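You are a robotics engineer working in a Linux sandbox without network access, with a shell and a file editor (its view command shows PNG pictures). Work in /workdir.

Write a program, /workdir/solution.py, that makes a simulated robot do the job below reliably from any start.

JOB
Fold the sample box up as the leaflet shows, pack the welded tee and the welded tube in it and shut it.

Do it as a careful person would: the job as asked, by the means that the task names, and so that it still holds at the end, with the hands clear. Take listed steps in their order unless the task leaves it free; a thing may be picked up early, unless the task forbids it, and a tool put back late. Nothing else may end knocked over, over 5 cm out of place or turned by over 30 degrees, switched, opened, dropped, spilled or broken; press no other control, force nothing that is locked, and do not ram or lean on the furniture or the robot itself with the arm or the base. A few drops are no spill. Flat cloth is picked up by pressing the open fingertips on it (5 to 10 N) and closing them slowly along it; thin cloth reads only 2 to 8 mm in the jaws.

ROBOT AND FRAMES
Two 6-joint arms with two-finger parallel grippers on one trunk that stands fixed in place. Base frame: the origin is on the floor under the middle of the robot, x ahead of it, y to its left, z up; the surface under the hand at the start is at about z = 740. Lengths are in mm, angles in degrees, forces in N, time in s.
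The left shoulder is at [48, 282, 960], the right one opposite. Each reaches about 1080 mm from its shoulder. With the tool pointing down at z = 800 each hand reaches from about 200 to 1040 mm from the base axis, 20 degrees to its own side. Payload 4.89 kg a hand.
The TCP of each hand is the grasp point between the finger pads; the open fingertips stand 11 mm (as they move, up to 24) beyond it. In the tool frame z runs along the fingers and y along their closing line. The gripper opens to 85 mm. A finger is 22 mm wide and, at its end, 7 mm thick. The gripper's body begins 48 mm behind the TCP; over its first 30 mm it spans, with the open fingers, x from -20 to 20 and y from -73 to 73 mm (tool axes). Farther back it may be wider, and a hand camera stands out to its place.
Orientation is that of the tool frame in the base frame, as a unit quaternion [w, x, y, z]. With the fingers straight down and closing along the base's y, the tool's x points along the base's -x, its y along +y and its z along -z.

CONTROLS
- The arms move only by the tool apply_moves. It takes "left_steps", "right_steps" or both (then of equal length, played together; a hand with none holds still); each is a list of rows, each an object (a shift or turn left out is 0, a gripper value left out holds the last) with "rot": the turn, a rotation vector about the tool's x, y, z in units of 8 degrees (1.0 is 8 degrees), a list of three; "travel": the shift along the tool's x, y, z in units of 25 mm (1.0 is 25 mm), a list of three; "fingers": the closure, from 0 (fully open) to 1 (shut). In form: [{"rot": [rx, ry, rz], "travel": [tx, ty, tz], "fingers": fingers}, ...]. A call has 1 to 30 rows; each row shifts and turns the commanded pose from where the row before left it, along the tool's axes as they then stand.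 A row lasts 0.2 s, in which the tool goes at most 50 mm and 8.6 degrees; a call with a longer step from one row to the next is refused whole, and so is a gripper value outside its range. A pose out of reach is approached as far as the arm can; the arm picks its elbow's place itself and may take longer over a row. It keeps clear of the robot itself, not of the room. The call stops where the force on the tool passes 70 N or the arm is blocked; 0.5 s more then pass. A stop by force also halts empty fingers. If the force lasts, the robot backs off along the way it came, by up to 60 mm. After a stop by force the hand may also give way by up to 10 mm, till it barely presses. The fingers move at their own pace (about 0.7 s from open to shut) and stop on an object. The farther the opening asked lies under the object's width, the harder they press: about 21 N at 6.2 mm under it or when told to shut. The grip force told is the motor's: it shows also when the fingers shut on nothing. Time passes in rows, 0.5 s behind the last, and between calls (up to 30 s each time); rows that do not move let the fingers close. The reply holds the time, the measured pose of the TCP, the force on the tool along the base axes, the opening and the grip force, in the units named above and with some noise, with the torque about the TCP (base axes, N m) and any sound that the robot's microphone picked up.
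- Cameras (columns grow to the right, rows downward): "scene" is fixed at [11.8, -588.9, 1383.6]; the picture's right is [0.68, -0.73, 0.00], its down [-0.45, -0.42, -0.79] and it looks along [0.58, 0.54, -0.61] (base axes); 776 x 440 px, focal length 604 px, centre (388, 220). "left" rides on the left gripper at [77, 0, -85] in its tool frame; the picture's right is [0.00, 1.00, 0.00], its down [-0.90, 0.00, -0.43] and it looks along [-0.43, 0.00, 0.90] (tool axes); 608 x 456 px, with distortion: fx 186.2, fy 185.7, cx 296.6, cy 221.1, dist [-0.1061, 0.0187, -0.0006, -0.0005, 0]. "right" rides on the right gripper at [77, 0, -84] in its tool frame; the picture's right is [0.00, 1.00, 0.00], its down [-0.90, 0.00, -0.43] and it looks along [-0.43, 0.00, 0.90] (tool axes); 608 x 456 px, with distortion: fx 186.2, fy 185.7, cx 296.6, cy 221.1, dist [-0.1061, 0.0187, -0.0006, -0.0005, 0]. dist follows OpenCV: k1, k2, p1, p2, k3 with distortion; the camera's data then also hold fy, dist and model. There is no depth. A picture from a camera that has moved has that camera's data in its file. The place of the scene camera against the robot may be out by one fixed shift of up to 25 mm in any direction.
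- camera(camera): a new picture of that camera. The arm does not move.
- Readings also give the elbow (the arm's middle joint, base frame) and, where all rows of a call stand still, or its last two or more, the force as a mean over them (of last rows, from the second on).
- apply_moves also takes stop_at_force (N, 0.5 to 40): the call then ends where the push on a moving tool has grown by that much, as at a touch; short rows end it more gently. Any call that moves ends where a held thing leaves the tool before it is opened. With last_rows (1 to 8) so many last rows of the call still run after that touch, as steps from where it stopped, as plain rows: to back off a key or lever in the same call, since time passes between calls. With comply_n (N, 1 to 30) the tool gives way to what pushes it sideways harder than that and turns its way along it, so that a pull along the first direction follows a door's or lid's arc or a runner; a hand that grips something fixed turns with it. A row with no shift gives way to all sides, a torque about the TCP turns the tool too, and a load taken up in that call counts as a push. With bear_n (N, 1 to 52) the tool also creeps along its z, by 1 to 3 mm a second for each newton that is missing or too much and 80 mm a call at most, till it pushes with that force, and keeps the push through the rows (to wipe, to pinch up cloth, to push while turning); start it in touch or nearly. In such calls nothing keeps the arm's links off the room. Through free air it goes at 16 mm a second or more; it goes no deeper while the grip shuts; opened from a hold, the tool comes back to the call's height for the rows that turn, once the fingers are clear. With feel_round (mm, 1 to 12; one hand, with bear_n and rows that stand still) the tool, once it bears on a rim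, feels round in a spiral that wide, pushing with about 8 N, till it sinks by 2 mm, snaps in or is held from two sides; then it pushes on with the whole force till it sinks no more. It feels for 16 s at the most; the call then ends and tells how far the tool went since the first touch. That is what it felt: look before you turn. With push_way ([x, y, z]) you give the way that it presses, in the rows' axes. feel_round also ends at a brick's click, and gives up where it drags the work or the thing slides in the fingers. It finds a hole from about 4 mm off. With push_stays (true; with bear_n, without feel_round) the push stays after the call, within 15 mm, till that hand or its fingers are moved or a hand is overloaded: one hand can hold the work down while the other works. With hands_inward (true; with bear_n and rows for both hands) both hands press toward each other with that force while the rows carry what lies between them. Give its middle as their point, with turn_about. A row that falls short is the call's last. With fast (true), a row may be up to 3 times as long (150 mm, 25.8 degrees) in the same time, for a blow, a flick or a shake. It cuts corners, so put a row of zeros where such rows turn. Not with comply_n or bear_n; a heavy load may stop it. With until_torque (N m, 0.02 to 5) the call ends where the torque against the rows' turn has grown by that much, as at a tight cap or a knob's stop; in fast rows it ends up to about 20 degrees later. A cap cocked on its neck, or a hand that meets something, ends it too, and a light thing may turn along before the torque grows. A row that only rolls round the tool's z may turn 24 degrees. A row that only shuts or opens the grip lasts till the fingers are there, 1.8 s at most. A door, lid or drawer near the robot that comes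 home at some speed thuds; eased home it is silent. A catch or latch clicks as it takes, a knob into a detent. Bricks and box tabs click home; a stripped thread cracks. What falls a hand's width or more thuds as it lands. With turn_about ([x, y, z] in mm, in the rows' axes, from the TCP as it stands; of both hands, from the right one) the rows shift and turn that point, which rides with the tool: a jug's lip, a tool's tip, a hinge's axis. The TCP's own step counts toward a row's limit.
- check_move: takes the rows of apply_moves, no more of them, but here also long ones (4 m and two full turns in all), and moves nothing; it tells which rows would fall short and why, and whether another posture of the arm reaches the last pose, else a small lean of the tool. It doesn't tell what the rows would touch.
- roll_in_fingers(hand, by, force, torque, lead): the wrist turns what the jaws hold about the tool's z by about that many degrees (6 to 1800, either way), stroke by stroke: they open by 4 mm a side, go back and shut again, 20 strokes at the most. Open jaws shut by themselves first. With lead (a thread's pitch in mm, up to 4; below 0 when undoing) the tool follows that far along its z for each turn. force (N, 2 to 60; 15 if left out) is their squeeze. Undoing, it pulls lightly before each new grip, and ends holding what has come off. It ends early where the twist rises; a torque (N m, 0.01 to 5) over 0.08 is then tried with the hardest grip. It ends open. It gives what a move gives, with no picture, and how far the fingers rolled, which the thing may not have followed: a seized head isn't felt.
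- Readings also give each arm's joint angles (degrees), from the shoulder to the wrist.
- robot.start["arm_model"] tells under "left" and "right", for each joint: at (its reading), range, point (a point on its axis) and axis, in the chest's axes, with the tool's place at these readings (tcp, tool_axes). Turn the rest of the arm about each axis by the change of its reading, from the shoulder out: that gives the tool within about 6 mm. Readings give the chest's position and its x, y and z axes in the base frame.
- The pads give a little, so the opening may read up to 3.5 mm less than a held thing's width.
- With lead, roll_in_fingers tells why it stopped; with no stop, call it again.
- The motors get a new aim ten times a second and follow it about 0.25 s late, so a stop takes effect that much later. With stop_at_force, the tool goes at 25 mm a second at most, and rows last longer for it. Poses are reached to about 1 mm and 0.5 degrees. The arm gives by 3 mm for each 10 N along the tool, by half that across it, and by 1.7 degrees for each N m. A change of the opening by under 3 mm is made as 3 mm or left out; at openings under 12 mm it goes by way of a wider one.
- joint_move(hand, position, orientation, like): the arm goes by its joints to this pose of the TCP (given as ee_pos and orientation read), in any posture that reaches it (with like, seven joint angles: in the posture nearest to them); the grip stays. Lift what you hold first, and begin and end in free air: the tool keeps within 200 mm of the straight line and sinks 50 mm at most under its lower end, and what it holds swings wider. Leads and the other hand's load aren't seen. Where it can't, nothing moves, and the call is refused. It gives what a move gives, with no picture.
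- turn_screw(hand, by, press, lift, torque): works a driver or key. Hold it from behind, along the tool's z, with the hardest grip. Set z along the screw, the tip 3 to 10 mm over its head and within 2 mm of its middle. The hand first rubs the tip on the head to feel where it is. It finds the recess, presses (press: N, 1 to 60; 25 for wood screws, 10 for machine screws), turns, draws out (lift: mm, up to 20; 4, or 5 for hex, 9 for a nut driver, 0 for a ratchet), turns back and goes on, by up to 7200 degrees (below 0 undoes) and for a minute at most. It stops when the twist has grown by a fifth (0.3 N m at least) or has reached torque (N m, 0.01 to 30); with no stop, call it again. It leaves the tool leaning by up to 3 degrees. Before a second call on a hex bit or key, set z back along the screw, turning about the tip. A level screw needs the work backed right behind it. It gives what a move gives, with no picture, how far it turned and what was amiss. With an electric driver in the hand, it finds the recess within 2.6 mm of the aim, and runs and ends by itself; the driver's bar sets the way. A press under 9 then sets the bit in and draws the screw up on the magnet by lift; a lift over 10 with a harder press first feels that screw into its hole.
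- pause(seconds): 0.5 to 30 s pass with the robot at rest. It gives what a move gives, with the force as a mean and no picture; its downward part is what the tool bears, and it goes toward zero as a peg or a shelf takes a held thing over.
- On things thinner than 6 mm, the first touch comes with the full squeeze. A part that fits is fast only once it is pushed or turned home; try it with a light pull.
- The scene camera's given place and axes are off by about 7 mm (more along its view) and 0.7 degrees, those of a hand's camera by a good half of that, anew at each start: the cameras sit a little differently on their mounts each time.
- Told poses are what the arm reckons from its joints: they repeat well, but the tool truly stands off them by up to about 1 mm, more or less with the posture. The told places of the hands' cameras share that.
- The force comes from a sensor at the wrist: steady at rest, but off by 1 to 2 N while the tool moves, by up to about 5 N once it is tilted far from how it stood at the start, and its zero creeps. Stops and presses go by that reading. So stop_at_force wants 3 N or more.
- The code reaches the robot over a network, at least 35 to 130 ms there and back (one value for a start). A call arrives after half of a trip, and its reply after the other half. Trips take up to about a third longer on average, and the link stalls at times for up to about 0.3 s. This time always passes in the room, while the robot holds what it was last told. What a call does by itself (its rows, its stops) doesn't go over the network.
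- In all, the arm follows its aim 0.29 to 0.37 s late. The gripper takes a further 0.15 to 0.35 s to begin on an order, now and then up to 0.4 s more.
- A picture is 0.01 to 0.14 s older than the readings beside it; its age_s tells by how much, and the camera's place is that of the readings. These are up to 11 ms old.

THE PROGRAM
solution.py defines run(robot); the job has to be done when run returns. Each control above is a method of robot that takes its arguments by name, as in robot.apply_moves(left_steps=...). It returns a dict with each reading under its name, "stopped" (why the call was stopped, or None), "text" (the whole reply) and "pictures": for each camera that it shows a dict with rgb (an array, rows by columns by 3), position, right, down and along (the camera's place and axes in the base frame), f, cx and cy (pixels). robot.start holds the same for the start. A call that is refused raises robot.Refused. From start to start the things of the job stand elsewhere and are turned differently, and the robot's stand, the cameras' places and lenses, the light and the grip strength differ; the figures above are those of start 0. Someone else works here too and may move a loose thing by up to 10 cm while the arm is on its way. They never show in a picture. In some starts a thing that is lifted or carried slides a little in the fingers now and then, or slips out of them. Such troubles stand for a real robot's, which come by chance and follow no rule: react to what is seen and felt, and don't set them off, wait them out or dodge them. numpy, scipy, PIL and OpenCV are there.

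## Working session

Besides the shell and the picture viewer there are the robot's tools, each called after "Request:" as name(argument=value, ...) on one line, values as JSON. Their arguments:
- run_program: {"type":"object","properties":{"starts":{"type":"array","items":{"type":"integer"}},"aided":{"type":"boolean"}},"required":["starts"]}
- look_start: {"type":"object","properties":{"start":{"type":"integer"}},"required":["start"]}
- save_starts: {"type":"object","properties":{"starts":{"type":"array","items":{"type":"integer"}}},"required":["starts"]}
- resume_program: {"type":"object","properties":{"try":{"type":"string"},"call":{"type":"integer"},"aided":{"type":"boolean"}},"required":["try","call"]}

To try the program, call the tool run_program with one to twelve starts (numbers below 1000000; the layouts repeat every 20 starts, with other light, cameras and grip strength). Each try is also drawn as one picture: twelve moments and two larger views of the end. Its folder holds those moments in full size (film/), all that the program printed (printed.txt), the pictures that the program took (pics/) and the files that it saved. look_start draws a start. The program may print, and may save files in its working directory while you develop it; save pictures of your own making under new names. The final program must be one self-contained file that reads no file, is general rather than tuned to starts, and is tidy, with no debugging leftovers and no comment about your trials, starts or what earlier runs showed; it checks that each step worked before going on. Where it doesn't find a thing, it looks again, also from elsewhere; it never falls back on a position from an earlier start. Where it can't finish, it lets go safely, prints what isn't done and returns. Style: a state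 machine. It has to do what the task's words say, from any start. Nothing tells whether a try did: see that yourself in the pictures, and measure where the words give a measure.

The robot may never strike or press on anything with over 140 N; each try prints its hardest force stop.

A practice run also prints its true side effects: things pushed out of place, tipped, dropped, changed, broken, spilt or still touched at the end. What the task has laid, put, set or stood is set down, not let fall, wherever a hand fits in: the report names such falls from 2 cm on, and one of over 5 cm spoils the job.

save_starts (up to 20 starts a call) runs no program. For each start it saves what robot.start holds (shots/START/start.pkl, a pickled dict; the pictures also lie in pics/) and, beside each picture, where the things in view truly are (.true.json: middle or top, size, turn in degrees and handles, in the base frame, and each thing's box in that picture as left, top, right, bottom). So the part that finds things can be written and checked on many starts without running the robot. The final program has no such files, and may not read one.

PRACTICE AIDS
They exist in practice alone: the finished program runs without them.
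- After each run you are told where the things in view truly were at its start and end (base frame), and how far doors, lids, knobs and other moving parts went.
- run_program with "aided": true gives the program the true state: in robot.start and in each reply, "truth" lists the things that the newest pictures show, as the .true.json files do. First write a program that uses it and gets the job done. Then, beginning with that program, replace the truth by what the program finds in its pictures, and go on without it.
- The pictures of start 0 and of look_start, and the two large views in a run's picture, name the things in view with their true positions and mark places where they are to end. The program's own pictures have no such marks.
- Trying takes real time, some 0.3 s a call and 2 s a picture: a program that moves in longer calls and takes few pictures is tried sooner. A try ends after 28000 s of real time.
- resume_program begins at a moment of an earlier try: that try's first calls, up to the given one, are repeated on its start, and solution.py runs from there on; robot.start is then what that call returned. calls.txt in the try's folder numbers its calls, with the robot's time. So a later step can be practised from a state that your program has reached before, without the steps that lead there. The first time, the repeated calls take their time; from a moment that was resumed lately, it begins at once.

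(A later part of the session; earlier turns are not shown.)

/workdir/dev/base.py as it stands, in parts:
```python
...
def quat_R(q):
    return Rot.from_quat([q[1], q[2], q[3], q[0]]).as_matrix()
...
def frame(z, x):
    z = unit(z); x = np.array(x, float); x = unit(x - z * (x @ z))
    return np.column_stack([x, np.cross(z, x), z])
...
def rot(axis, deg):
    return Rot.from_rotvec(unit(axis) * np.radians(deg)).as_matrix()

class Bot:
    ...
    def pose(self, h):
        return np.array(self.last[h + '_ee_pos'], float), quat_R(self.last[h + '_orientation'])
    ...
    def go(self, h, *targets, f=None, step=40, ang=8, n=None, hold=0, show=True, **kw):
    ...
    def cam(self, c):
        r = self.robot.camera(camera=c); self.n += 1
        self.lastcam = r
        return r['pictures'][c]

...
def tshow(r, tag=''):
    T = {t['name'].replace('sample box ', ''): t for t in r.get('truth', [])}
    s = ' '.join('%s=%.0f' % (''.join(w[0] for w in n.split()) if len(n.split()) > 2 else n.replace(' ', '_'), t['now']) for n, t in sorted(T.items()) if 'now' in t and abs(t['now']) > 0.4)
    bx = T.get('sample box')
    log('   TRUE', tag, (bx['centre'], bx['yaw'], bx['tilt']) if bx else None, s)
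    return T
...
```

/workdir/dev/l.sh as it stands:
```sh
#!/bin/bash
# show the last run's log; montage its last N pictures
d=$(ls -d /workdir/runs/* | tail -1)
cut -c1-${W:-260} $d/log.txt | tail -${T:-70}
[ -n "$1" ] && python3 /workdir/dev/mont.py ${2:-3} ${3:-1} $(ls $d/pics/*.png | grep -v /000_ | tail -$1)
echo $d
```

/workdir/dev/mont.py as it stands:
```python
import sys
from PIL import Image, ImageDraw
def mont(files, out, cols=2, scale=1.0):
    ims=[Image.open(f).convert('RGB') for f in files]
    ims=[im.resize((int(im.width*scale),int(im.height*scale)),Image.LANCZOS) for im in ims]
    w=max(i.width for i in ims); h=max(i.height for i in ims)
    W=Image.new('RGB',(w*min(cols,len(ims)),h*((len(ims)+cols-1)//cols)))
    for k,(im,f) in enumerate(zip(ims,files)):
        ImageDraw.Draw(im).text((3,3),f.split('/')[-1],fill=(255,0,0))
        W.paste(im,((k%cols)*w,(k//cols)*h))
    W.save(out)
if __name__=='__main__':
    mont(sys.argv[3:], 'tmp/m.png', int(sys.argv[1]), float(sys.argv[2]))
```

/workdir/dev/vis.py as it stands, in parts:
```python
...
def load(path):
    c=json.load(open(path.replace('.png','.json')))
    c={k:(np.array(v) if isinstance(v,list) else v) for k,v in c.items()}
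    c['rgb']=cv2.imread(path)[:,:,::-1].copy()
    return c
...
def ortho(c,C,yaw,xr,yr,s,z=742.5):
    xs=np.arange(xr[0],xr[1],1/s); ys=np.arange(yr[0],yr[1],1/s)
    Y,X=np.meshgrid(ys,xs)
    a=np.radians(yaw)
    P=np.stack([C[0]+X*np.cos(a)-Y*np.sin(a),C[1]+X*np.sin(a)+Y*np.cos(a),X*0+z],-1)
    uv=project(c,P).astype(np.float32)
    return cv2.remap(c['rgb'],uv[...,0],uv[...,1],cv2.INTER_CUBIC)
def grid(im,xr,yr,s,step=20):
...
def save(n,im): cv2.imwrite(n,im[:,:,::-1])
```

```bash
cd /workdir; T=90 W=150 dev/l.sh 3
```

```text
   TRUE  ([491.0, 70.0, 741.0], 0.0, 0) 
#1 l p 491.1 140.2 773.5 F 0.4 -0.3 0.3 w 0 oF -0.2 -0.1 -0.2 |  @491,70,741/0/0 
#2 l p 491.0 140.3 768.5 F -7.4 -0.4 33.0 w 0 oF 0.1 -0.1 0.2 |  @491,70,741/0/0 
#3 r p -150.5 -30.2 10.5 F 0.3 0.0 0.5 w 43 oF -7.8 -0.8 36.6 |  @491,70,741/0/0 
#4 r p -146.4 -30.9 1.2 F 0.1 0.4 0.3 w 43 oF -7.7 -0.6 36.2 |  @491,70,741/0/0 
#6 r p -141.6 -30.0 0.7 F -1.3 0.1 2.4 w 43 oF -7.4 -0.5 35.9 |  @491,70,741/0/0 
#7 r p -139.4 -30.2 1.0 F -2.1 0.3 2.6 w 44 oF -7.4 -0.5 36.0 |  @491,70,741/0/0 
#8 r p -138.8 -30.2 0.6 F -5.3 -0.6 3.2 w 44 oF -7.1 -0.5 35.7 |  @491,70,741/0/0 
#9 r p -138.4 -30.3 2.1 F -5.2 -0.3 -0.4 w 44 oF -6.3 -0.6 35.4 | ls=1.7 @492,70,741/0/0 
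#10 r p -137.9 -30.6 4.2 F -5.0 -0.5 -1.5 w 44 oF -5.5 -0.5 35.2 | ls=4.4 @492,70,741/0/0 
#11 r p -137.4 -30.7 6.6 F -3.3 0.1 -1.9 w 44 oF -4.8 -0.6 35.3 | ls=6.8 @493,70,741/1/0 
#12 r p -135.2 -30.6 10.4 F 0.1 -0.2 -0.2 w 43 oF -4.9 -0.8 35.1 |  @493,70,741/1/0 
#13 r p -134.5 -30.6 12.5 F 0.3 -0.1 -0.5 w 43 oF -4.7 -0.7 35.1 |  @493,70,741/1/0 
#14 r p -133.6 -30.4 16.9 F 0.1 0.1 -0.1 w 43 oF -4.8 -0.6 35.2 |  @493,70,741/1/0 
#15 r p -131.5 -30.1 20.7 F 0.2 0.1 -0.3 w 43 oF -4.4 -0.4 35.3 |  @493,70,741/1/0 
#16 r p -130.5 -29.9 24.9 F 0.1 0.3 -0.6 w 43 oF -4.7 -0.7 35.0 |  @493,70,741/1/0 
#17 r p -125.8 -30.1 31.3 F 0.3 0.2 -0.6 w 43 oF -4.3 -0.5 35.0 |  @493,70,741/1/0 
#18 r p -120.2 -30.6 38.0 F 0.0 0.2 -0.5 w 43 oF -4.5 -0.8 35.1 |  @493,70,741/1/0 
#19 r p -113.8 -30.5 42.7 F -0.2 0.0 -0.6 w 43 oF -4.4 -0.6 34.9 |  @493,70,741/1/0 
   TRUE  ([493.0, 70.0, 741.0], 1.0, 0) left_side=1
#21 r p -149.2 -29.9 39.4 F 0.7 0.0 0.0 w 43 oF -4.2 -0.7 35.2 |  @493,70,741/1/0 
   TRUE  ([493.0, 70.0, 741.0], 1.0, 0) left_side=1
/workdir/runs/009_start1
```

```bash
cd /workdir; cat > dev/arm.py <<'EOF'
"""Offline model of the two arms: kinematics and rough shapes (as point clouds with radii)."""
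import numpy as np, pickle
from scipy.spatial.transform import Rotation as Rot
_d = pickle.load(open('/workdir/shots/0/start.pkl', 'rb'))
AM = _d['arm_model']; CH = np.array([0, 0, 960.])
IDX = [0, 1, 3, 4, 5, 6]
def rotm(a, t):
    K = np.array([[0, -a[2], a[1]], [a[2], 0, -a[0]], [-a[1], a[0], 0]])
    return np.eye(3) + np.sin(t) * K + (1 - np.cos(t)) * K @ K
def seg(a, b, r, n=None):
    a = np.array(a, float); b = np.array(b, float)
    n = n or max(2, int(np.linalg.norm(b - a) / (0.35 * r)) + 1)
    return np.c_[np.linspace(a, b, n), np.full(n, r)]
def reach(w): return np.sqrt(57.15 ** 2 - (w / 2 - 4.9) ** 2) - 32.9
def hand_cloud(w):
    """Tool-frame spheres of the gripper."""
    t = reach(w); out = []
    for s in (-1, 1):
        for x in (-7.5, 0, 7.5):
            out.append(seg([x, s * (w / 2 + 3.5), t - 3.5], [x, s * (w / 2 + 3.5), t - 36], 3.5, 10))
        for x in (-8, 8):
            out.append(seg([x, s * (w / 2 + 8), t - 40], [x, s * (w / 2 + 20), t - 55], 6, 4))
            ky, kz = 55 + 13 * w / 85, -62 - 22 * w / 85
            out.append(seg([x, s * (w / 2 + 20), t - 55], [x, s * ky, kz], 7, 8))
            out.append(seg([x, s * ky, kz], [x, s * 31, -88], 7, 5))
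        for x in (-13.5, 13.5):
            out.append(seg([x, s * (w / 2 + 8), t - 46], [x, s * 13, -80], 6, 9))
    for y in (-18, 0, 18):
        out.append(seg([0, y, -70], [0, y, -90], 21, 3))
    out.append(seg([0, 0, -108], [0, 0, -190], 39, 6))
    out.append(np.array([[83, y, -97, 18.] for y in (-5, 5)])); out.append(seg([40, 0, -120], [80, 0, -100], 9))
    return np.vstack(out)
class Arm:
    def __init__(self, h):
        m = AM[h]; self.h = h
        self.q0 = np.radians(np.array(m['at'])[IDX]); self.lim = np.radians(np.array(m['range'])[IDX])
        self.P = np.array(m['point'])[IDX] + CH; A = np.array(m['axis'])[IDX]
        self.A = A / np.linalg.norm(A, axis=1)[:, None]
        self.tcp = np.array(m['tcp']) + CH; U, _, V = np.linalg.svd(np.array(m['tool_axes']).T); self.R = U @ V
        P = self.P; lat = P[4] - P[3]; lat /= np.linalg.norm(lat)
        w2 = P[5] + [0, 0, 100]; f = w2 - P[4]; f /= np.linalg.norm(f)
        e = P[2] + 131 * lat
        self.shapes = [(2, seg(P[1], e, 50)), (2, seg(e + 20 * lat, e - 60 * lat, 60)), (3, seg(P[2] - 5 * lat, P[2] + 100 * lat, 58)),
                       (3, seg(P[2], P[3], 40)), (3, seg(P[3] - 20 * lat, P[3] + 60 * lat, 42)),
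                       (4, seg(P[3] + 60 * lat, P[4], 40)), (4, seg(P[4] - 22 * f, P[4] + 50 * f, 42)),
                       (5, seg(P[4] + 50 * f, w2, 40)), (5, seg(w2 + [0, 0, 22], w2 - [0, 0, 60], 42))]
    def links(self, q):
        R = np.eye(3); t = np.zeros(3); L = [(R, t)]
        for i in range(6):
            Ri = rotm(self.A[i], q[i] - self.q0[i])
            t = t + R @ (self.P[i] - Ri @ self.P[i]); R = R @ Ri; L.append((R, t))
        return L
    def fk(self, q):
        R, t = self.links(q)[6]
        return R @ self.tcp + t, R @ self.R
    def ik(self, p, R, q=None):
        q = (self.q0 if q is None else q).copy()
        for it in range(200):
            L = self.links(q); Rq, t = L[6]; pc = Rq @ self.tcp + t
            e = np.r_[p - pc, 200 * Rot.from_matrix(R @ (Rq @ self.R).T).as_rotvec()]
            if np.linalg.norm(e) < 0.05: return q
            J = np.zeros((6, 6))
            for i in range(6):
                a = L[i][0] @ self.A[i]; o = L[i][0] @ self.P[i] + L[i][1]
                J[:, i] = np.r_[np.cross(a, pc - o), 200 * a]
            n = np.linalg.norm(e)
            if n > 40: e *= 40 / n
            q += np.linalg.solve(J.T @ J + 25 * np.eye(6), J.T @ e)
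        return None
    def cloud(self, q, w):
        L = self.links(q); out = []
        for k, s in self.shapes:
            out.append(np.c_[s[:, :3] @ L[k][0].T + L[k][1], s[:, 3]])
        p, R = self.fk(q); s = hand_cloud(w)
        return np.vstack(out), np.c_[s[:, :3] @ R.T + p, s[:, 3]]
    def margin(self, q):
        return np.degrees(np.minimum(q - self.lim[:, 0], self.lim[:, 1] - q).min())
ARMS = {h: Arm(h) for h in ('left', 'right')}
def gap(a, b):
    d = np.linalg.norm(a[:, None, :3] - b[None, :, :3], axis=2) - a[:, None, 3] - b[None, :, 3]
    return d.min()
def draw(clouds, polys, out, centre=(480, 0, 900), s=1.0):
    import cv2
    views = [((0, -1, 0), (-1, 0, 0)), ((0, -1, 0), (0, 0, -1)), ((1, 0, 0), (0, 0, -1))]
    W = 640; ims = []
    for u, v in views:
        u = np.array(u, float); v = np.array(v, float); n = np.cross(u, v)
        im = np.full((W, W, 3), 255, np.uint8); items = []
        pr = lambda p: (int(W / 2 + s * (p - centre) @ u), int(W / 2 + s * (p - centre) @ v))
        for c, col in clouds:
            for r in c: items.append((r[:3] @ n, 'c', r, col))
        for P in polys: items.append((np.mean(P, 0) @ n, 'p', P, (120, 170, 210)))
        for d, k, r, col in sorted(items, key=lambda t: -t[0]):
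            if k == 'c':
                cv2.circle(im, pr(r[:3]), int(s * r[3]), col, -1); cv2.circle(im, pr(r[:3]), int(s * r[3]), tuple(int(c * .8) for c in col), 1)
            else:
                pts = np.array([pr(p) for p in r]); cv2.fillPoly(im, [pts], col); cv2.polylines(im, [pts], True, (0, 0, 0))
        ims.append(im)
    cv2.imwrite(out, np.hstack(ims))
EOF
cat > tmp/t.py <<'EOF'
import sys; sys.path.insert(0,'dev')
import os; os.chdir('tmp')
from base import *
os.chdir('..')
from arm import *
A=ARMS['right']
q=A.ik(np.array([448.6,-117.8,869.7]),quat_R([-0.001,0.173,0.985,0.001])); print(np.degrees(q))
q=A.ik(np.array([484.8,53.6,894.8]),frame([0,1,0.12],[0,0,1]) @ np.eye(3),q); print(np.degrees(q)); c=A.cloud(q,85)[0]; print((c[:,2]-c[:,3]).min())
C=np.array([491,70,740.])
for sx in (-1,1):
  for lean in (15,25,35):
   for lean2 in (0,10,20):
    for y in (0,-20):
      RL=rot([1,0,0],-lean)@frame([0,0,-1],[0,1,0])
      pl=C+[0,20,3]-RL@[11,0,10]
      RR=rot([1,0,0],lean2)@frame([0,0,-1],[0,-1,0])
      pr=C+[sx*(141-21),y,22]
      ql=ARMS['left'].ik(pl,RL); qr=A.ik(pr,RR)
      a=np.vstack(ARMS['left'].cloud(ql,85)); b=np.vstack(A.cloud(qr,42))
      print(sx,lean,lean2,y,round(gap(a,b)),round(ARMS['left'].margin(ql)),round(A.margin(qr)))
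draw([(a,(200,100,100)),(b,(100,200,100))],[],'tmp/m.png')
EOF
python3 tmp/t.py
```

```text
Traceback (most recent call last):
  File "/workdir/tmp/t.py", line 3, in <module>
    from base import *
ModuleNotFoundError: No module named 'base'
```

```bash
cd /workdir; sed -i "s#sys.path.insert(0,'dev')#sys.path.insert(0,'/workdir/dev')#" tmp/t.py; python3 tmp/t.py | tr '\n' ';'
```

```text
[ 21.99740624  11.47554883 120.99848028 132.43899351  89.8408414;  41.92612391];[ 12.70952436  35.44055587 118.61771103  92.65604914 -14.41425396;  27.83272879];821.3851741907089;-1 15 0 0 -2 42 54;-1 15 0 -20 16 42 51;-1 15 10 0 6 42 47;-1 15 10 -20 23 42 45;-1 15 20 0 12 42 42;-1 15 20 -20 29 42 39;-1 25 0 0 8 38 54;-1 25 0 -20 26 38 51;-1 25 10 0 14 38 47;-1 25 10 -20 32 38 45;-1 25 20 0 20 38 42;-1 25 20 -20 37 38 39;-1 35 0 0 17 35 54;-1 35 0 -20 33 35 51;-1 35 10 0 23 35 47;-1 35 10 -20 39 35 45;-1 35 20 0 28 35 42;-1 35 20 -20 45 35 39;1 15 0 0 -2 42 64;1 15 0 -20 16 42 65;1 15 10 0 6 42 66;1 15 10 -20 23 42 67;1 15 20 0 12 42 67;1 15 20 -20 29 42 68;1 25 0 0 8 38 64;1 25 0 -20 26 38 65;1 25 10 0 14 38 66;1 25 10 -20 32 38 67;1 25 20 0 20 38 67;1 25 20 -20 37 38 68;1 35 0 0 17 35 64;1 35 0 -20 33 35 65;1 35 10 0 23 35 66;1 35 10 -20 39 35 67;1 35 20 0 28 35 67;1 35 20 -20 45 35 68;
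```

View /workdir/tmp/m.png

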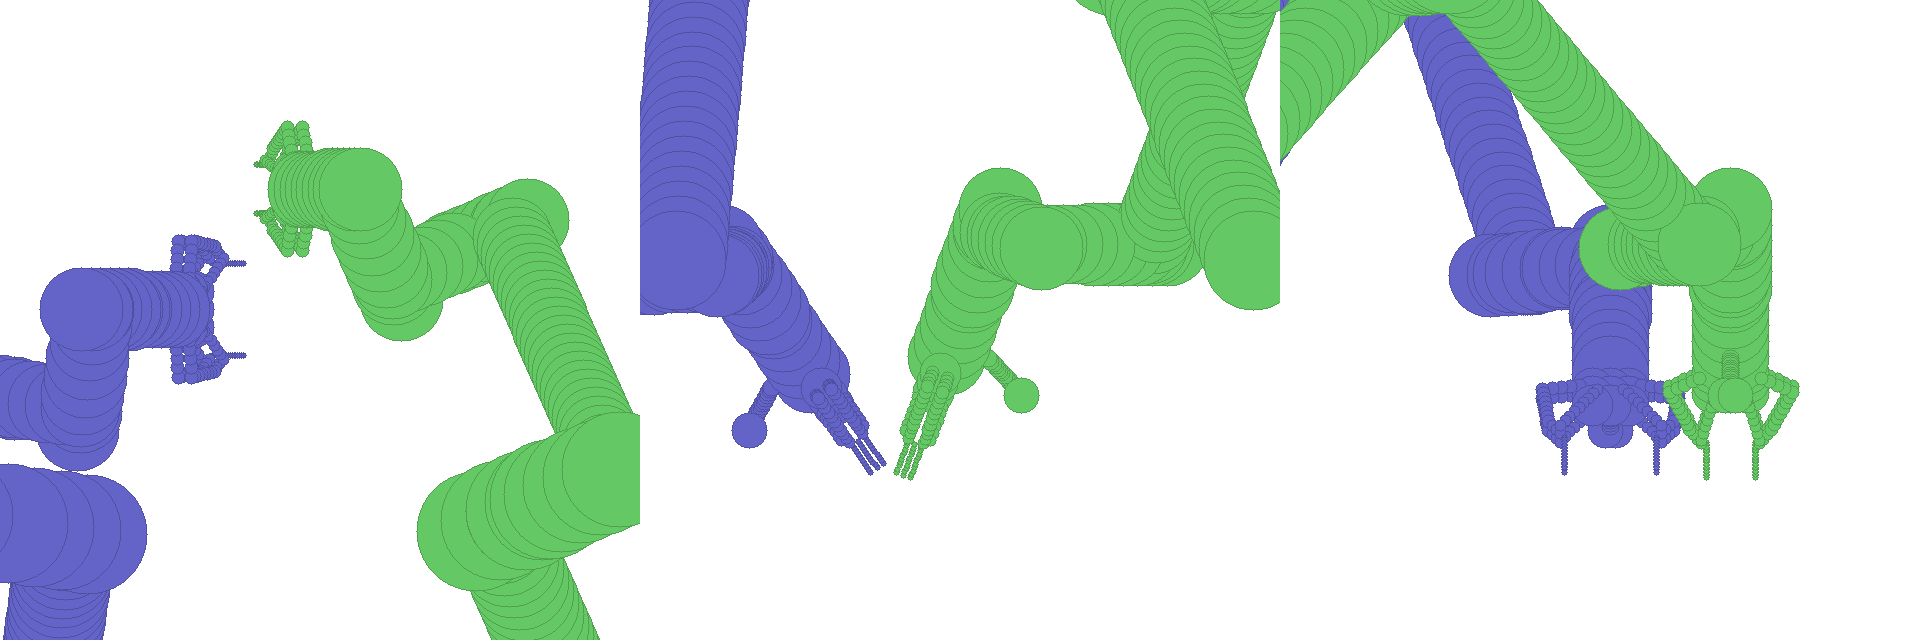

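```bash
cd /workdir; cat > dev/e5.py <<'EOF'
def run(robot):
    b = Bot(robot)
    T = tshow(robot.start)
    Rb = rot([0,0,1], T['sample box']['yaw'])
    C = np.array(T['sample box']['centre'], float); C[2] = 740
    W = lambda x, y, z: C + Rb @ [x, y, z]
    RL = Rb @ rot([1,0,0], -30) @ frame([0,0,-1],[0,1,0])
    ol = RL @ [11, 0, 10.5]
    b.go('left', (W(0, 25, 100) - ol, RL), (W(0, 25, 8) - ol, RL), f=0)
    b.go('left', (b.cmd['left'][0], RL), hold=3, bear_n=35, push_stays=True, push_way=[float(v) for v in RL.T @ [0, 0, -1]])
    w = 42.5
    th = 4
    RR = Rb @ rot([0,1,0], -th) @ frame([0,0,-1],[0,-1,0])
    sy = -np.sign((Rb.T @ RR[:, 1])[0])
    off = np.array([0, sy * w / 2, reach(w)])
    P = lambda x, z: (W(x, -15, z) - RR @ off, RR)
    b.cur = lambda h: Rb.T @ (b.pose('right')[0] + b.pose('right')[1] @ off - C)
    b.go('right', P(-150, 100), P(-150, 10), f=0.5)
    b.go('right', P(-146, 0.3), step=3, hold=2)
    b.cam('right')
    for x in [-141, -138, -135]:
        b.go('right', P(x, 0.3), step=3, hold=2)
    r = 43
    for a in [3, 6, 9, 12, 15, 20, 25, 30, 40, 50, 60]:
        b.go('right', P(-91.5 - (r + a / 30) * np.cos(np.radians(a)), 0.3 + 49.5 * np.sin(np.radians(a))), step=3, hold=2)
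    b.cam('right'); tshow(b.lastcam)
    b.go('right', P(-150, 40), step=10)
    b.cam('right'); tshow(b.lastcam)
EOF
cat dev/base.py dev/e5.py > solution.py
```

```text
(no output)
```

Request:
run_program(starts=[1], aided=true)

```text
start 1: the program ran to its end; ended at 35 s after 22 calls; force stops 0; side effects: lab box is still touched; picture: runs/010_start1/film.png
truly, at the start (base frame, mm): sample box middle [491.0, 70.0, 741.0], turned 0.0 degrees; welded tee middle [471.0, -298.0, 750.0], turned 55.0 degrees; sample box inside top [491.0, 72.0, 743.0], turned 0.0 degrees; welded tube middle [393.0, 436.0, 750.0], turned -96.0 degrees; sample box lid flap middle [489.0, 374.0, 741.0], turned to 0.0 degrees (shut 90.0, open 0.0); sample box inner wall middle [492.0, -91.0, 741.0], turned to 0.0 degrees (shut 90.0, open 0.0); sample box wall top middle [492.0, -64.0, 741.0], turned to -0.0 degrees (shut 90.0, open 0.0); sample box right front ear middle [608.0, -36.0, 741.0], turned to -0.0 degrees (shut 90.0, open 0.0); sample box front wall middle [492.0, -36.0, 741.0], turned to -0.0 degrees (shut 90.0, open 0.0); sample box right lid wing middle [596.0, 281.0, 741.0], turned to 0.0 degrees (shut 90.0, open 0.0); sample box lid middle [490.0, 278.0, 741.0], turned to 0.0 degrees (shut 90.0, open 0.0); leaflet middle [762.0, 90.0, 873.0], turned -91.0 degrees; sample box right side middle [607.0, 71.0, 741.0], turned to 0.0 degrees (shut 90.0, open 0.0); sample box left front ear middle [376.0, -38.0, 741.0], turned to -0.0 degrees (shut 90.0, open 0.0); sample box left lid wing middle [384.0, 280.0, 741.0], turned to 0.0 degrees (shut 90.0, open 0.0); sample box right back ear middle [606.0, 177.0, 741.0], turned to 0.0 degrees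 (shut 90.0, open 0.0)
truly, at the end (base frame, mm): sample box middle [491.0, 70.0, 741.0], turned 0.0 degrees; welded tee middle [471.0, -298.0, 750.0], turned 55.0 degrees; sample box inside top [491.0, 72.0, 743.0], turned 0.0 degrees; welded tube middle [393.0, 436.0, 750.0], turned -96.0 degrees; sample box left side middle [375.0, 70.0, 741.0], turned to 0.1 degrees (shut 90.0, open 0.0); sample box back wall middle [491.0, 177.0, 741.0], turned to 0.1 degrees (shut 90.0, open 0.0); sample box left front ear middle [376.0, -38.0, 742.0], turned to 0.0 degrees (shut 90.0, open 0.0); sample box right side middle [608.0, 71.0, 741.0], turned to 0.1 degrees (shut 90.0, open 0.0); sample box front wall middle [492.0, -36.0, 741.0], turned to -0.0 degrees (shut 90.0, open 0.0); sample box left back ear middle [375.0, 175.0, 742.0], turned to 0.1 degrees (shut 90.0, open 0.0); sample box right back ear middle [607.0, 177.0, 742.0], turned to 0.1 degrees (shut 90.0, open 0.0); sample box wall top middle [492.0, -64.0, 742.0], turned to -0.0 degrees (shut 90.0, open 0.0); sample box right front ear middle [608.0, -36.0, 742.0], turned to -0.0 degrees (shut 90.0, open 0.0); sample box inner wall middle [492.0, -91.0, 742.0], turned to -0.0 degrees (shut 90.0, open 0.0); sample box lid middle [490.0, 278.0, 742.0], turned to -0.1 degrees (shut 90.0, open 0.0); sample box right lid wing middle [596.0, 281.0, 742.0], turned to -0.0 degrees (shut 90.0, open 0.0)
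truly, parts that move: sample box lid flap turns from 90 (shut) to 0 (open) degrees: 0 at the start, 0 to 0 on the way, 0 at the end; sample box inner wall turns from 90 (shut) to 0 (open) degrees: 0 at the start, 0 to 0 on the way, -0 at the end; sample box wall top turns from 90 (shut) to 0 (open) degrees: -0 at the start, -0 to -0 on the way, -0 at the end; sample box right front ear turns from 90 (shut) to 0 (open) degrees: -0 at the start, -0 to -0 on the way, -0 at the end; sample box front wall turns from 90 (shut) to 0 (open) degrees: -0 at the start, -0 to -0 on the way, -0 at the end; sample box right lid wing turns from 90 (shut) to 0 (open) degrees: 0 at the start, 0 to 0 on the way, -0 at the end; sample box lid turns from 90 (shut) to 0 (open) degrees: 0 at the start, -0.1 to 0 on the way, -0.1 at the end; sample box right side turns from 90 (shut) to 0 (open) degrees: 0 at the start, 0 to 0.1 on the way, 0.1 at the end
```

```bash
cd /workdir; T=90 W=150 dev/l.sh 3
```

```text
   TRUE  ([491.0, 70.0, 741.0], 0.0, 0) 
#1 l p 491.1 90.3 762.1 F 0.4 -0.3 0.4 w 85 oF -0.2 -0.1 -0.3 |  @491,70,741/0/0 
#2 l p 491.3 90.4 757.0 F -6.0 -1.1 33.2 w 86 oF 0.0 0.0 -0.3 |  @491,70,741/0/0 
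#3 r p -151.6 -15.2 10.8 F 0.3 -0.1 0.5 w 42 oF -6.6 -1.7 36.8 |  @491,70,741/0/0 
#4 r p -147.2 -15.4 1.2 F -0.1 0.2 0.4 w 42 oF -6.4 -1.4 36.7 |  @491,70,741/0/0 
#6 r p -142.2 -15.7 0.9 F 0.1 0.3 0.3 w 42 oF -6.2 -1.4 36.5 |  @491,70,741/0/0 
#7 r p -139.4 -15.2 1.6 F -3.7 -0.4 2.4 w 43 oF -6.0 -1.2 36.4 |  @491,70,741/0/0 
#8 r p -136.3 -15.1 3.0 F -3.5 0.2 6.2 w 43 oF -5.7 -1.3 36.2 |  @491,70,741/0/0 
#9 r p -135.8 -15.0 3.5 F 0.3 0.4 1.1 w 42 oF -5.9 -1.3 36.4 |  @491,70,741/0/0 
#10 r p -135.2 -14.9 5.9 F 0.3 0.1 -0.3 w 42 oF -5.8 -1.3 36.5 |  @491,70,741/0/0 
#11 r p -134.6 -15.9 8.1 F 0.3 0.1 -0.2 w 42 oF -5.6 -1.3 36.5 |  @491,70,741/0/0 
#12 r p -134.5 -15.8 10.7 F 0.5 -0.2 -0.1 w 42 oF -5.5 -1.3 36.0 |  @491,70,741/0/0 
#13 r p -134.1 -15.6 13.1 F 0.1 0.1 -0.4 w 42 oF -5.6 -1.3 36.4 |  @491,70,741/0/0 
#14 r p -133.3 -15.5 17.2 F 0.3 0.1 -0.2 w 42 oF -5.4 -1.1 36.4 |  @491,70,741/0/0 
#15 r p -131.7 -15.4 20.6 F 0.1 -0.4 -0.4 w 42 oF -5.4 -1.6 36.2 |  @491,70,741/0/0 
#16 r p -130.3 -15.3 25.3 F -0.2 0.2 -0.5 w 42 oF -5.3 -1.1 36.2 |  @491,70,741/0/0 
#17 r p -125.9 -15.5 32.8 F 0.4 0.5 -0.5 w 42 oF -5.2 -1.2 36.3 |  @491,70,741/0/0 
#18 r p -120.7 -15.6 38.2 F 0.0 0.2 -0.4 w 42 oF -5.2 -1.3 36.3 |  @491,70,741/0/0 
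#19 r p -115.1 -14.7 43.5 F -0.1 -0.1 -0.6 w 42 oF -4.9 -1.3 36.2 |  @491,70,741/0/0 
   TRUE  ([491.0, 70.0, 741.0], 0.0, 0) 
#21 r p -150.6 -15.9 40.1 F 0.6 0.1 0.3 w 42 oF -4.5 -1.2 35.5 |  @491,70,741/0/0 
   TRUE  ([491.0, 70.0, 741.0], 0.0, 0) 
/workdir/runs/010_start1
```

```bash
cd /workdir; python3 -c "
import sys; sys.path.insert(0,'dev')
from vis import *
ims=[]
for s in [1,0,8,14]:
    a=ortho(load(f'shots/{s}/pics/000_right.png'),(0,0),0,(200,1100),(-800,700),0.6,740)
    b=ortho(load(f'shots/{s}/pics/000_left.png'),(0,0),0,(200,1100),(-800,700),0.6,740)
    a[:,480:]=b[:,480:]
    ims.append(grid(a,(200,1100),(-800,700),0.6,100))
save('tmp/m.png',np.vstack([np.hstack(ims[:2]),np.hstack(ims[2:])]))
"
```

```text
(no output)
```

View /workdir/tmp/m.png

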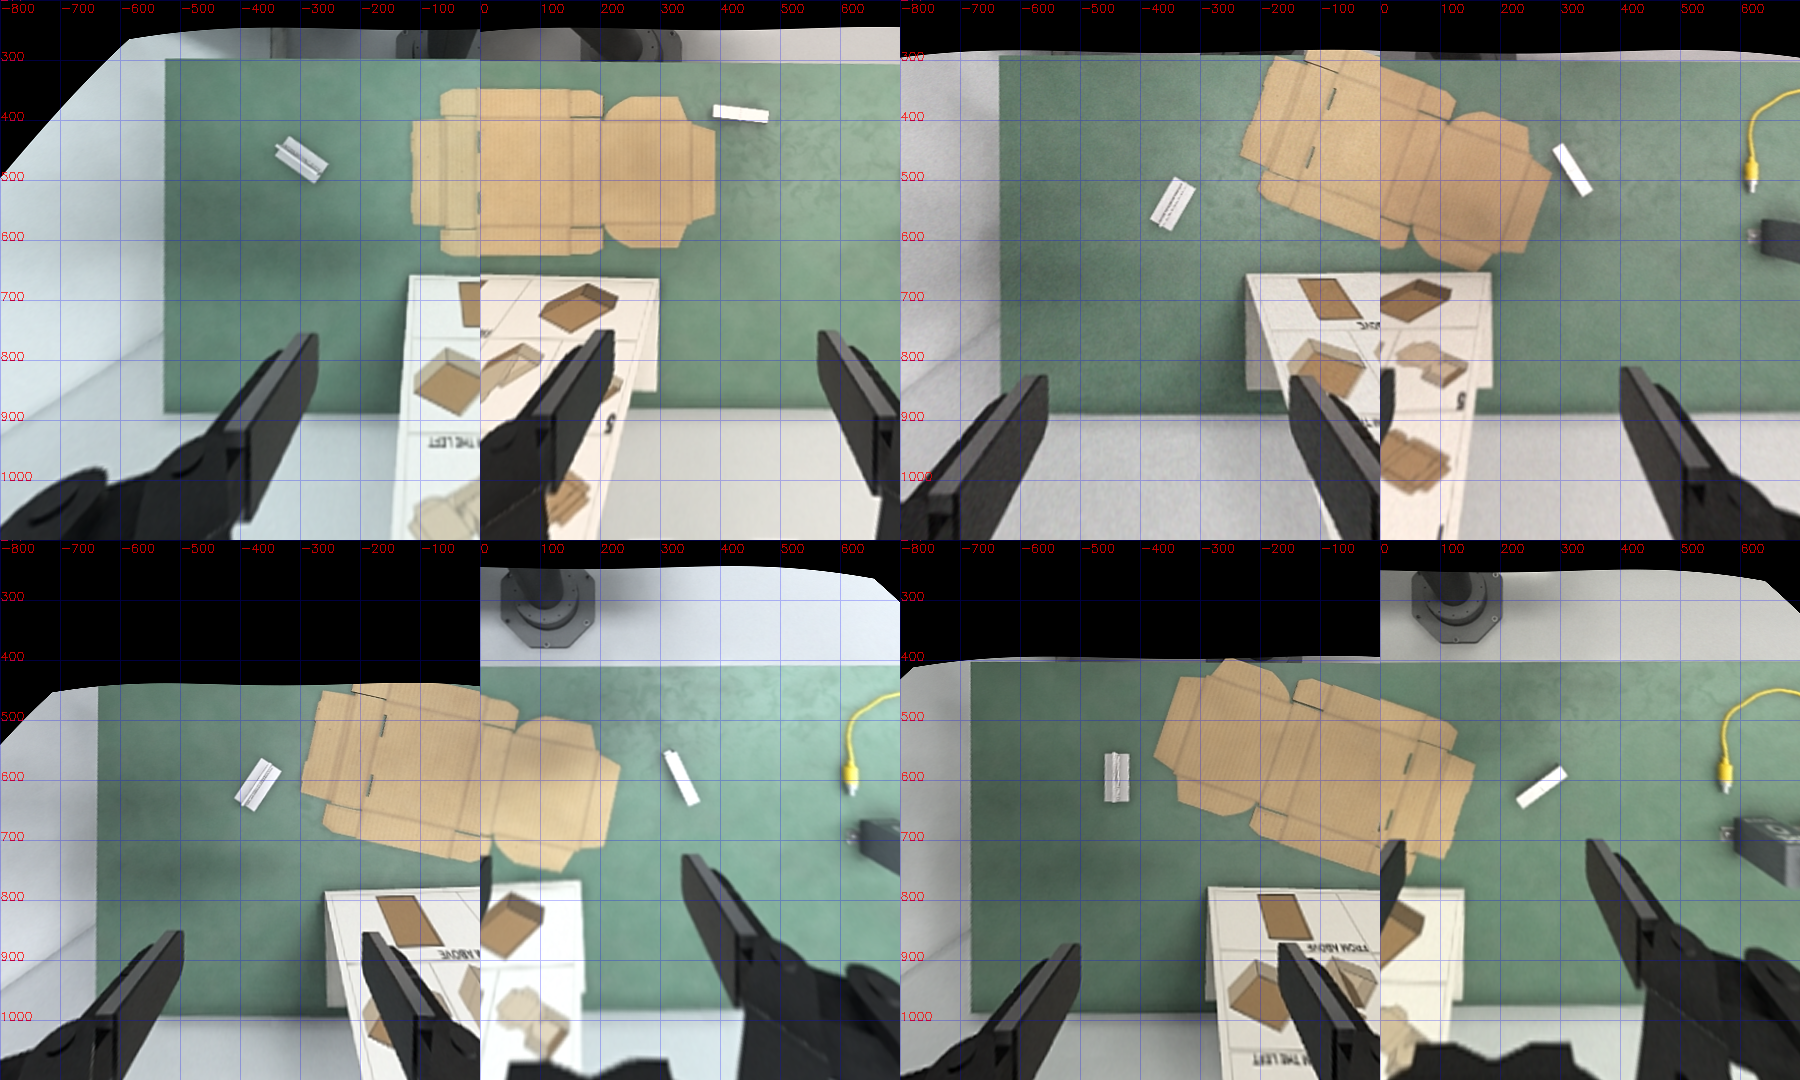

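```bash
cd /workdir; cat > dev/e6.py <<'EOF'
def run(robot):
    b = Bot(robot)
    T = tshow(robot.start)
    Rb = rot([0,0,1], T['sample box']['yaw'])
    C = np.array(T['sample box']['centre'], float); C[2] = 740
    W = lambda x, y, z: C + Rb @ [x, y, z]
    RL = Rb @ rot([1,0,0], -30) @ frame([0,0,-1],[0,1,0])
    ol = RL @ [11, 0, 10.5]
    pw = [float(v) for v in RL.T @ [0, 0, -1]]
    b.go('left', (W(0, 50, 100) - ol, RL), (W(0, 50, 8) - ol, RL), f=0)
    b.go('left', (b.cmd['left'][0], RL), hold=3, bear_n=10, push_stays=True, push_way=pw)
    for k in range(3):
        b.go('left', (b.cmd['left'][0] + [-25, 0, 0], RL), step=5, bear_n=10, push_stays=True, push_way=pw)
    b.go('left', (b.cmd['left'][0], RL), hold=3, bear_n=30, push_stays=True, push_way=pw)
    b.cam('left'); T = tshow(b.lastcam)
    Rb = rot([0,0,1], T['sample box']['yaw'])
    C = np.array(T['sample box']['centre'], float); C[2] = 740
    th = 30
    RR = Rb @ rot([0,1,0], -th) @ frame([0,0,-1],[0,-1,0])
    sy = np.sign((Rb.T @ RR[:, 1])[0])
    off = np.array([0, sy * 6.5, 24 - 12])
    P = lambda x, z: (W(x, -25, z) - RR @ off, RR)
    b.cur = lambda h: Rb.T @ (b.pose('right')[0] + b.pose('right')[1] @ off - C)
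    b.go('right', P(-155, 100), P(-155, 0), f=1)
    b.cam('right')
    b.go('right', P(-143, 0), step=5)
    r = 48.5
    for a in [3, 6, 9, 12, 15, 20, 25, 30, 40, 50]:
        b.go('right', P(-91.5 - r * np.cos(np.radians(a)), r * np.sin(np.radians(a))), step=3, hold=2)
    b.cam('right'); tshow(b.lastcam)
    b.go('right', P(-155, 20), step=10)
    b.cam('right'); tshow(b.lastcam)
    b.cam('scene')
EOF
cat dev/base.py dev/e6.py > solution.py
```

```text
(no output)
```

Request:
run_program(starts=[1], aided=true)

```text
start 1: the program ran to its end; ended at 35 s after 24 calls; force stops 0; side effects: lab box is still touched; picture: runs/011_start1/film.png
truly, at the start (base frame, mm): sample box middle [491.0, 70.0, 741.0], turned 0.0 degrees; welded tee middle [471.0, -298.0, 750.0], turned 55.0 degrees; sample box inside top [491.0, 72.0, 743.0], turned 0.0 degrees; welded tube middle [393.0, 436.0, 750.0], turned -96.0 degrees; sample box lid flap middle [489.0, 374.0, 741.0], turned to 0.0 degrees (shut 90.0, open 0.0); sample box inner wall middle [492.0, -91.0, 741.0], turned to 0.0 degrees (shut 90.0, open 0.0); sample box wall top middle [492.0, -64.0, 741.0], turned to -0.0 degrees (shut 90.0, open 0.0); sample box right front ear middle [608.0, -36.0, 741.0], turned to -0.0 degrees (shut 90.0, open 0.0); sample box front wall middle [492.0, -36.0, 741.0], turned to -0.0 degrees (shut 90.0, open 0.0); sample box right lid wing middle [596.0, 281.0, 741.0], turned to 0.0 degrees (shut 90.0, open 0.0); sample box lid middle [490.0, 278.0, 741.0], turned to 0.0 degrees (shut 90.0, open 0.0); leaflet middle [762.0, 90.0, 873.0], turned -91.0 degrees; sample box right side middle [607.0, 71.0, 741.0], turned to 0.0 degrees (shut 90.0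, open 0.0); sample box left front ear middle [376.0, -38.0, 741.0], turned to -0.0 degrees (shut 90.0, open 0.0); sample box left lid wing middle [384.0, 280.0, 741.0], turned to 0.0 degrees (shut 90.0, open 0.0); sample box right back ear middle [606.0, 177.0, 741.0], turned to 0.0 degrees (shut 90.0, open 0.0)
truly, at the end (base frame, mm): sample box middle [440.0, 73.0, 741.0], turned -1.0 degrees; welded tee middle [471.0, -298.0, 750.0], turned 55.0 degrees; sample box inside top [441.0, 74.0, 743.0], turned -1.0 degrees; sample box left side middle [327.0, 74.0, 752.0], turned to 24.6 degrees (shut 90.0, open 0.0); sample box back wall middle [442.0, 179.0, 741.0], turned to 0.2 degrees (shut 90.0, open 0.0); sample box left front ear middle [325.0, -33.0, 752.0], turned to -0.0 degrees (shut 90.0, open 0.0); sample box left back ear middle [328.0, 180.0, 752.0], turned to 0.3 degrees (shut 90.0, open 0.0); sample box right side middle [557.0, 71.0, 742.0], turned to 0.3 degrees (shut 90.0, open 0.0); sample box right back ear middle [558.0, 177.0, 742.0], turned to 0.3 degrees (shut 90.0, open 0.0); sample box front wall middle [439.0, -34.0, 742.0], turned to 0.1 degrees (shut 90.0, open 0.0); sample box lid middle [443.0, 280.0, 742.0], turned to -0.2 degrees (shut 90.0, open 0.0); sample box wall top middle [439.0, -61.0, 742.0], turned to -0.0 degrees (shut 90.0, open 0.0); sample box left lid wing middle [338.0, 285.0, 742.0], turned to 0.0 degrees (shut 90.0, open 0.0); sample box right front ear middle [555.0, -36.0, 742.0], turned to 0.0 degrees (shut 90.0, open 0.0); sample box inner wall middle [438.0, -89.0, 742.0], turned to -0.0 degrees (shut 90.0, open 0.0); sample box right lid wing middle [549.0, 282.0, 742.0], turned to 0.0 degrees (shut 90.0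, open 0.0)
truly, parts that move: sample box lid flap turns from 90 (shut) to 0 (open) degrees: 0 at the start, 0 to 0 on the way, 0 at the end; sample box inner wall turns from 90 (shut) to 0 (open) degrees: 0 at the start, 0 to 0 on the way, -0 at the end; sample box wall top turns from 90 (shut) to 0 (open) degrees: -0 at the start, -0 to -0 on the way, -0 at the end; sample box right front ear turns from 90 (shut) to 0 (open) degrees: -0 at the start, -0 to -0 on the way, 0 at the end; sample box front wall turns from 90 (shut) to 0 (open) degrees: -0 at the start, -0 to 0.1 on the way, 0.1 at the end; sample box right lid wing turns from 90 (shut) to 0 (open) degrees: 0 at the start, 0 to 0 on the way, 0 at the end; sample box lid turns from 90 (shut) to 0 (open) degrees: 0 at the start, -0.2 to 0 on the way, -0.2 at the end; sample box right side turns from 90 (shut) to 0 (open) degrees: 0 at the start, 0 to 0.3 on the way, 0.3 at the end
```

```bash
cd /workdir; T=90 W=150 dev/l.sh 3
```

```text
   TRUE  ([491.0, 70.0, 741.0], 0.0, 0) 
#1 l p 491.4 115.5 762.4 F 0.4 -0.3 0.5 w 85 oF -0.3 -0.1 -0.2 |  @491,70,741/0/0 
#2 l p 491.7 115.4 757.2 F -2.9 -0.4 13.9 w 86 oF -0.1 0.0 -0.3 |  @491,70,741/0/0 
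#3 l p 468.5 115.8 756.9 F 3.7 0.3 9.2 w 86 oF 0.1 0.3 -0.2 |  @476,71,741/0/0 
#4 l p 443.7 115.9 757.3 F 4.0 -0.3 10.2 w 86 oF -0.1 0.0 0.0 |  @457,72,741/0/0 
#5 l p 418.6 115.8 757.5 F 4.4 1.1 9.9 w 86 oF -0.2 0.0 -0.2 |  @438,72,741/-1/0 
#6 l p 418.6 115.8 757.1 F 0.6 -2.8 28.7 w 86 oF -0.1 -0.2 -0.1 |  @438,72,741/-1/0 
   TRUE  ([438.0, 72.0, 741.0], -1.0, 0) 
#8 r p -155.9 -25.8 1.0 F 0.2 1.5 0.4 w 0 oF 0.8 -3.2 28.8 |  @438,72,741/-1/0 
#10 r p -147.1 -25.4 0.0 F -9.7 0.6 0.2 w 0 oF 1.6 -2.6 28.2 |  @438,72,741/-1/0 
#11 r p -145.3 -25.9 2.4 F -13.1 -1.1 -1.0 w 0 oF 4.0 0.9 30.1 | ls=2.8 @440,72,741/-1/0 
#12 r p -144.9 -26.0 4.6 F -12.4 -0.5 -1.7 w 0 oF 4.3 0.8 29.9 | ls=5.5 @440,73,741/-1/0 
#13 r p -144.3 -25.9 6.8 F -12.6 -1.0 -1.7 w 0 oF 4.8 0.6 30.1 | ls=8.0 @440,73,741/-1/0 
#14 r p -143.9 -25.9 9.1 F -12.4 -0.9 -2.0 w 0 oF 5.1 0.6 29.9 | ls=10.7 @440,73,741/-1/0 
#15 r p -143.2 -25.9 12.2 F -12.1 -0.6 -2.2 w 0 oF 5.3 0.6 30.0 | ls=14.2 @440,73,741/-1/0 
#16 r p -142.0 -25.9 16.0 F -12.8 -0.4 -0.9 w 0 oF 5.4 0.5 29.7 | ls=19.0 @440,73,741/-1/0 
#17 r p -140.3 -25.9 20.3 F -13.6 -1.8 0.5 w 0 oF 5.8 0.7 29.5 | ls=24.2 @440,73,741/-1/0 
#18 r p -138.0 -26.0 25.1 F -13.2 -1.9 2.1 w 0 oF 6.0 0.6 29.5 | ls=30.8 @440,73,741/-1/0 
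#19 r p -132.6 -25.7 32.7 F -11.0 -1.7 4.1 w 0 oF 6.0 0.9 29.9 | ls=42.1 @440,73,741/-1/0 
#20 r p -125.2 -25.1 38.5 F -7.1 -0.7 2.3 w 0 oF 5.9 0.7 30.0 | ls=53.9 @441,73,741/-1/0 
   TRUE  ([441.0, 73.0, 741.0], -1.0, 0) left_side=54
#22 r p -155.3 -25.0 20.5 F 0.8 1.0 0.3 w 0 oF 5.0 0.7 30.2 | ls=24.6 @440,73,741/-1/0 
   TRUE  ([440.0, 73.0, 741.0], -1.0, 0) left_side=25
/workdir/runs/011_start1
```

```bash
cd /workdir; python3 -c "
import sys; sys.path.insert(0,'dev')
from vis import *
ims=[]
for s in [13,16,17,3]:
    a=ortho(load(f'shots/{s}/pics/000_scene.png'),(0,0),0,(-200,500),(-700,700),0.6,797)
    ims.append(grid(a,(-200,500),(-700,700),0.6,100))
save('tmp/m.png',np.vstack([np.hstack(ims[:2]),np.hstack(ims[2:])]))
import json
for s in range(20):
    ex=[]
    for c in ['scene','left','right']:
        a=ortho(load(f'shots/{s}/pics/000_{c}.png'),(0,0),0,(150,600),(-450,550),1,740).astype(int)
        g=(a[...,1]>a[...,0]*1.12)&(a[...,1]>a[...,2]*1.02)
        k=np.nonzero(g.mean(1)>0.1)[0]
        ex.append(150+int(k[0]) if len(k) else None)
    T={}
    for c in ['scene','left','right']:
        for t in json.load(open(f'shots/{s}/pics/000_{c}.true.json'))['things']: T[t['name']]=t
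    print(s,ex,'box',T['sample box']['centre'][:2],'leaflet foot',T['leaflet']['centre'][0]-96 if 'leaflet' in T else None)
"
```

```text
0 [315, 299, 291] box [448.0, -33.0] leaflet foot 658.0
1 [306, 301, 295] box [491.0, 70.0] leaflet foot 666.0
2 [243, 369, 256] box [408.0, 65.0] leaflet foot 624.0
3 [257, 328, 284] box [468.0, -41.0] leaflet foot 631.0
4 [391, 398, 406] box [600.0, -7.0] leaflet foot None
5 [363, 346, 407] box [491.0, -98.0] leaflet foot 726.0
6 [307, 358, 304] box [478.0, -122.0] leaflet foot 662.0
7 [335, 353, 349] box [576.0, -132.0] leaflet foot None
8 [392, 410, 440] box [575.0, -95.0] leaflet foot 776.0
9 [357, 348, 349] box [527.0, -54.0] leaflet foot 722.0
10 [313, 304, 303] box [431.0, -48.0] leaflet foot 657.0
11 [395, 406, 406] box [557.0, 40.0] leaflet foot None
12 [343, 354, 362] box [526.0, 20.0] leaflet foot 720.0
13 [252, 287, 252] box [442.0, -124.0] leaflet foot 620.0
14 [428, 403, 404] box [598.0, -42.0] leaflet foot 784.0
15 [361, 349, 427] box [520.0, -108.0] leaflet foot 728.0
16 [244, 390, 444] box [426.0, 16.0] leaflet foot 615.0
17 [287, 294, 294] box [468.0, -58.0] leaflet foot None
18 [408, 259, 361] box [394.0, 18.0] leaflet foot 611.0
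19 [255, 265, 355] box [428.0, 109.0] leaflet foot 614.0
```

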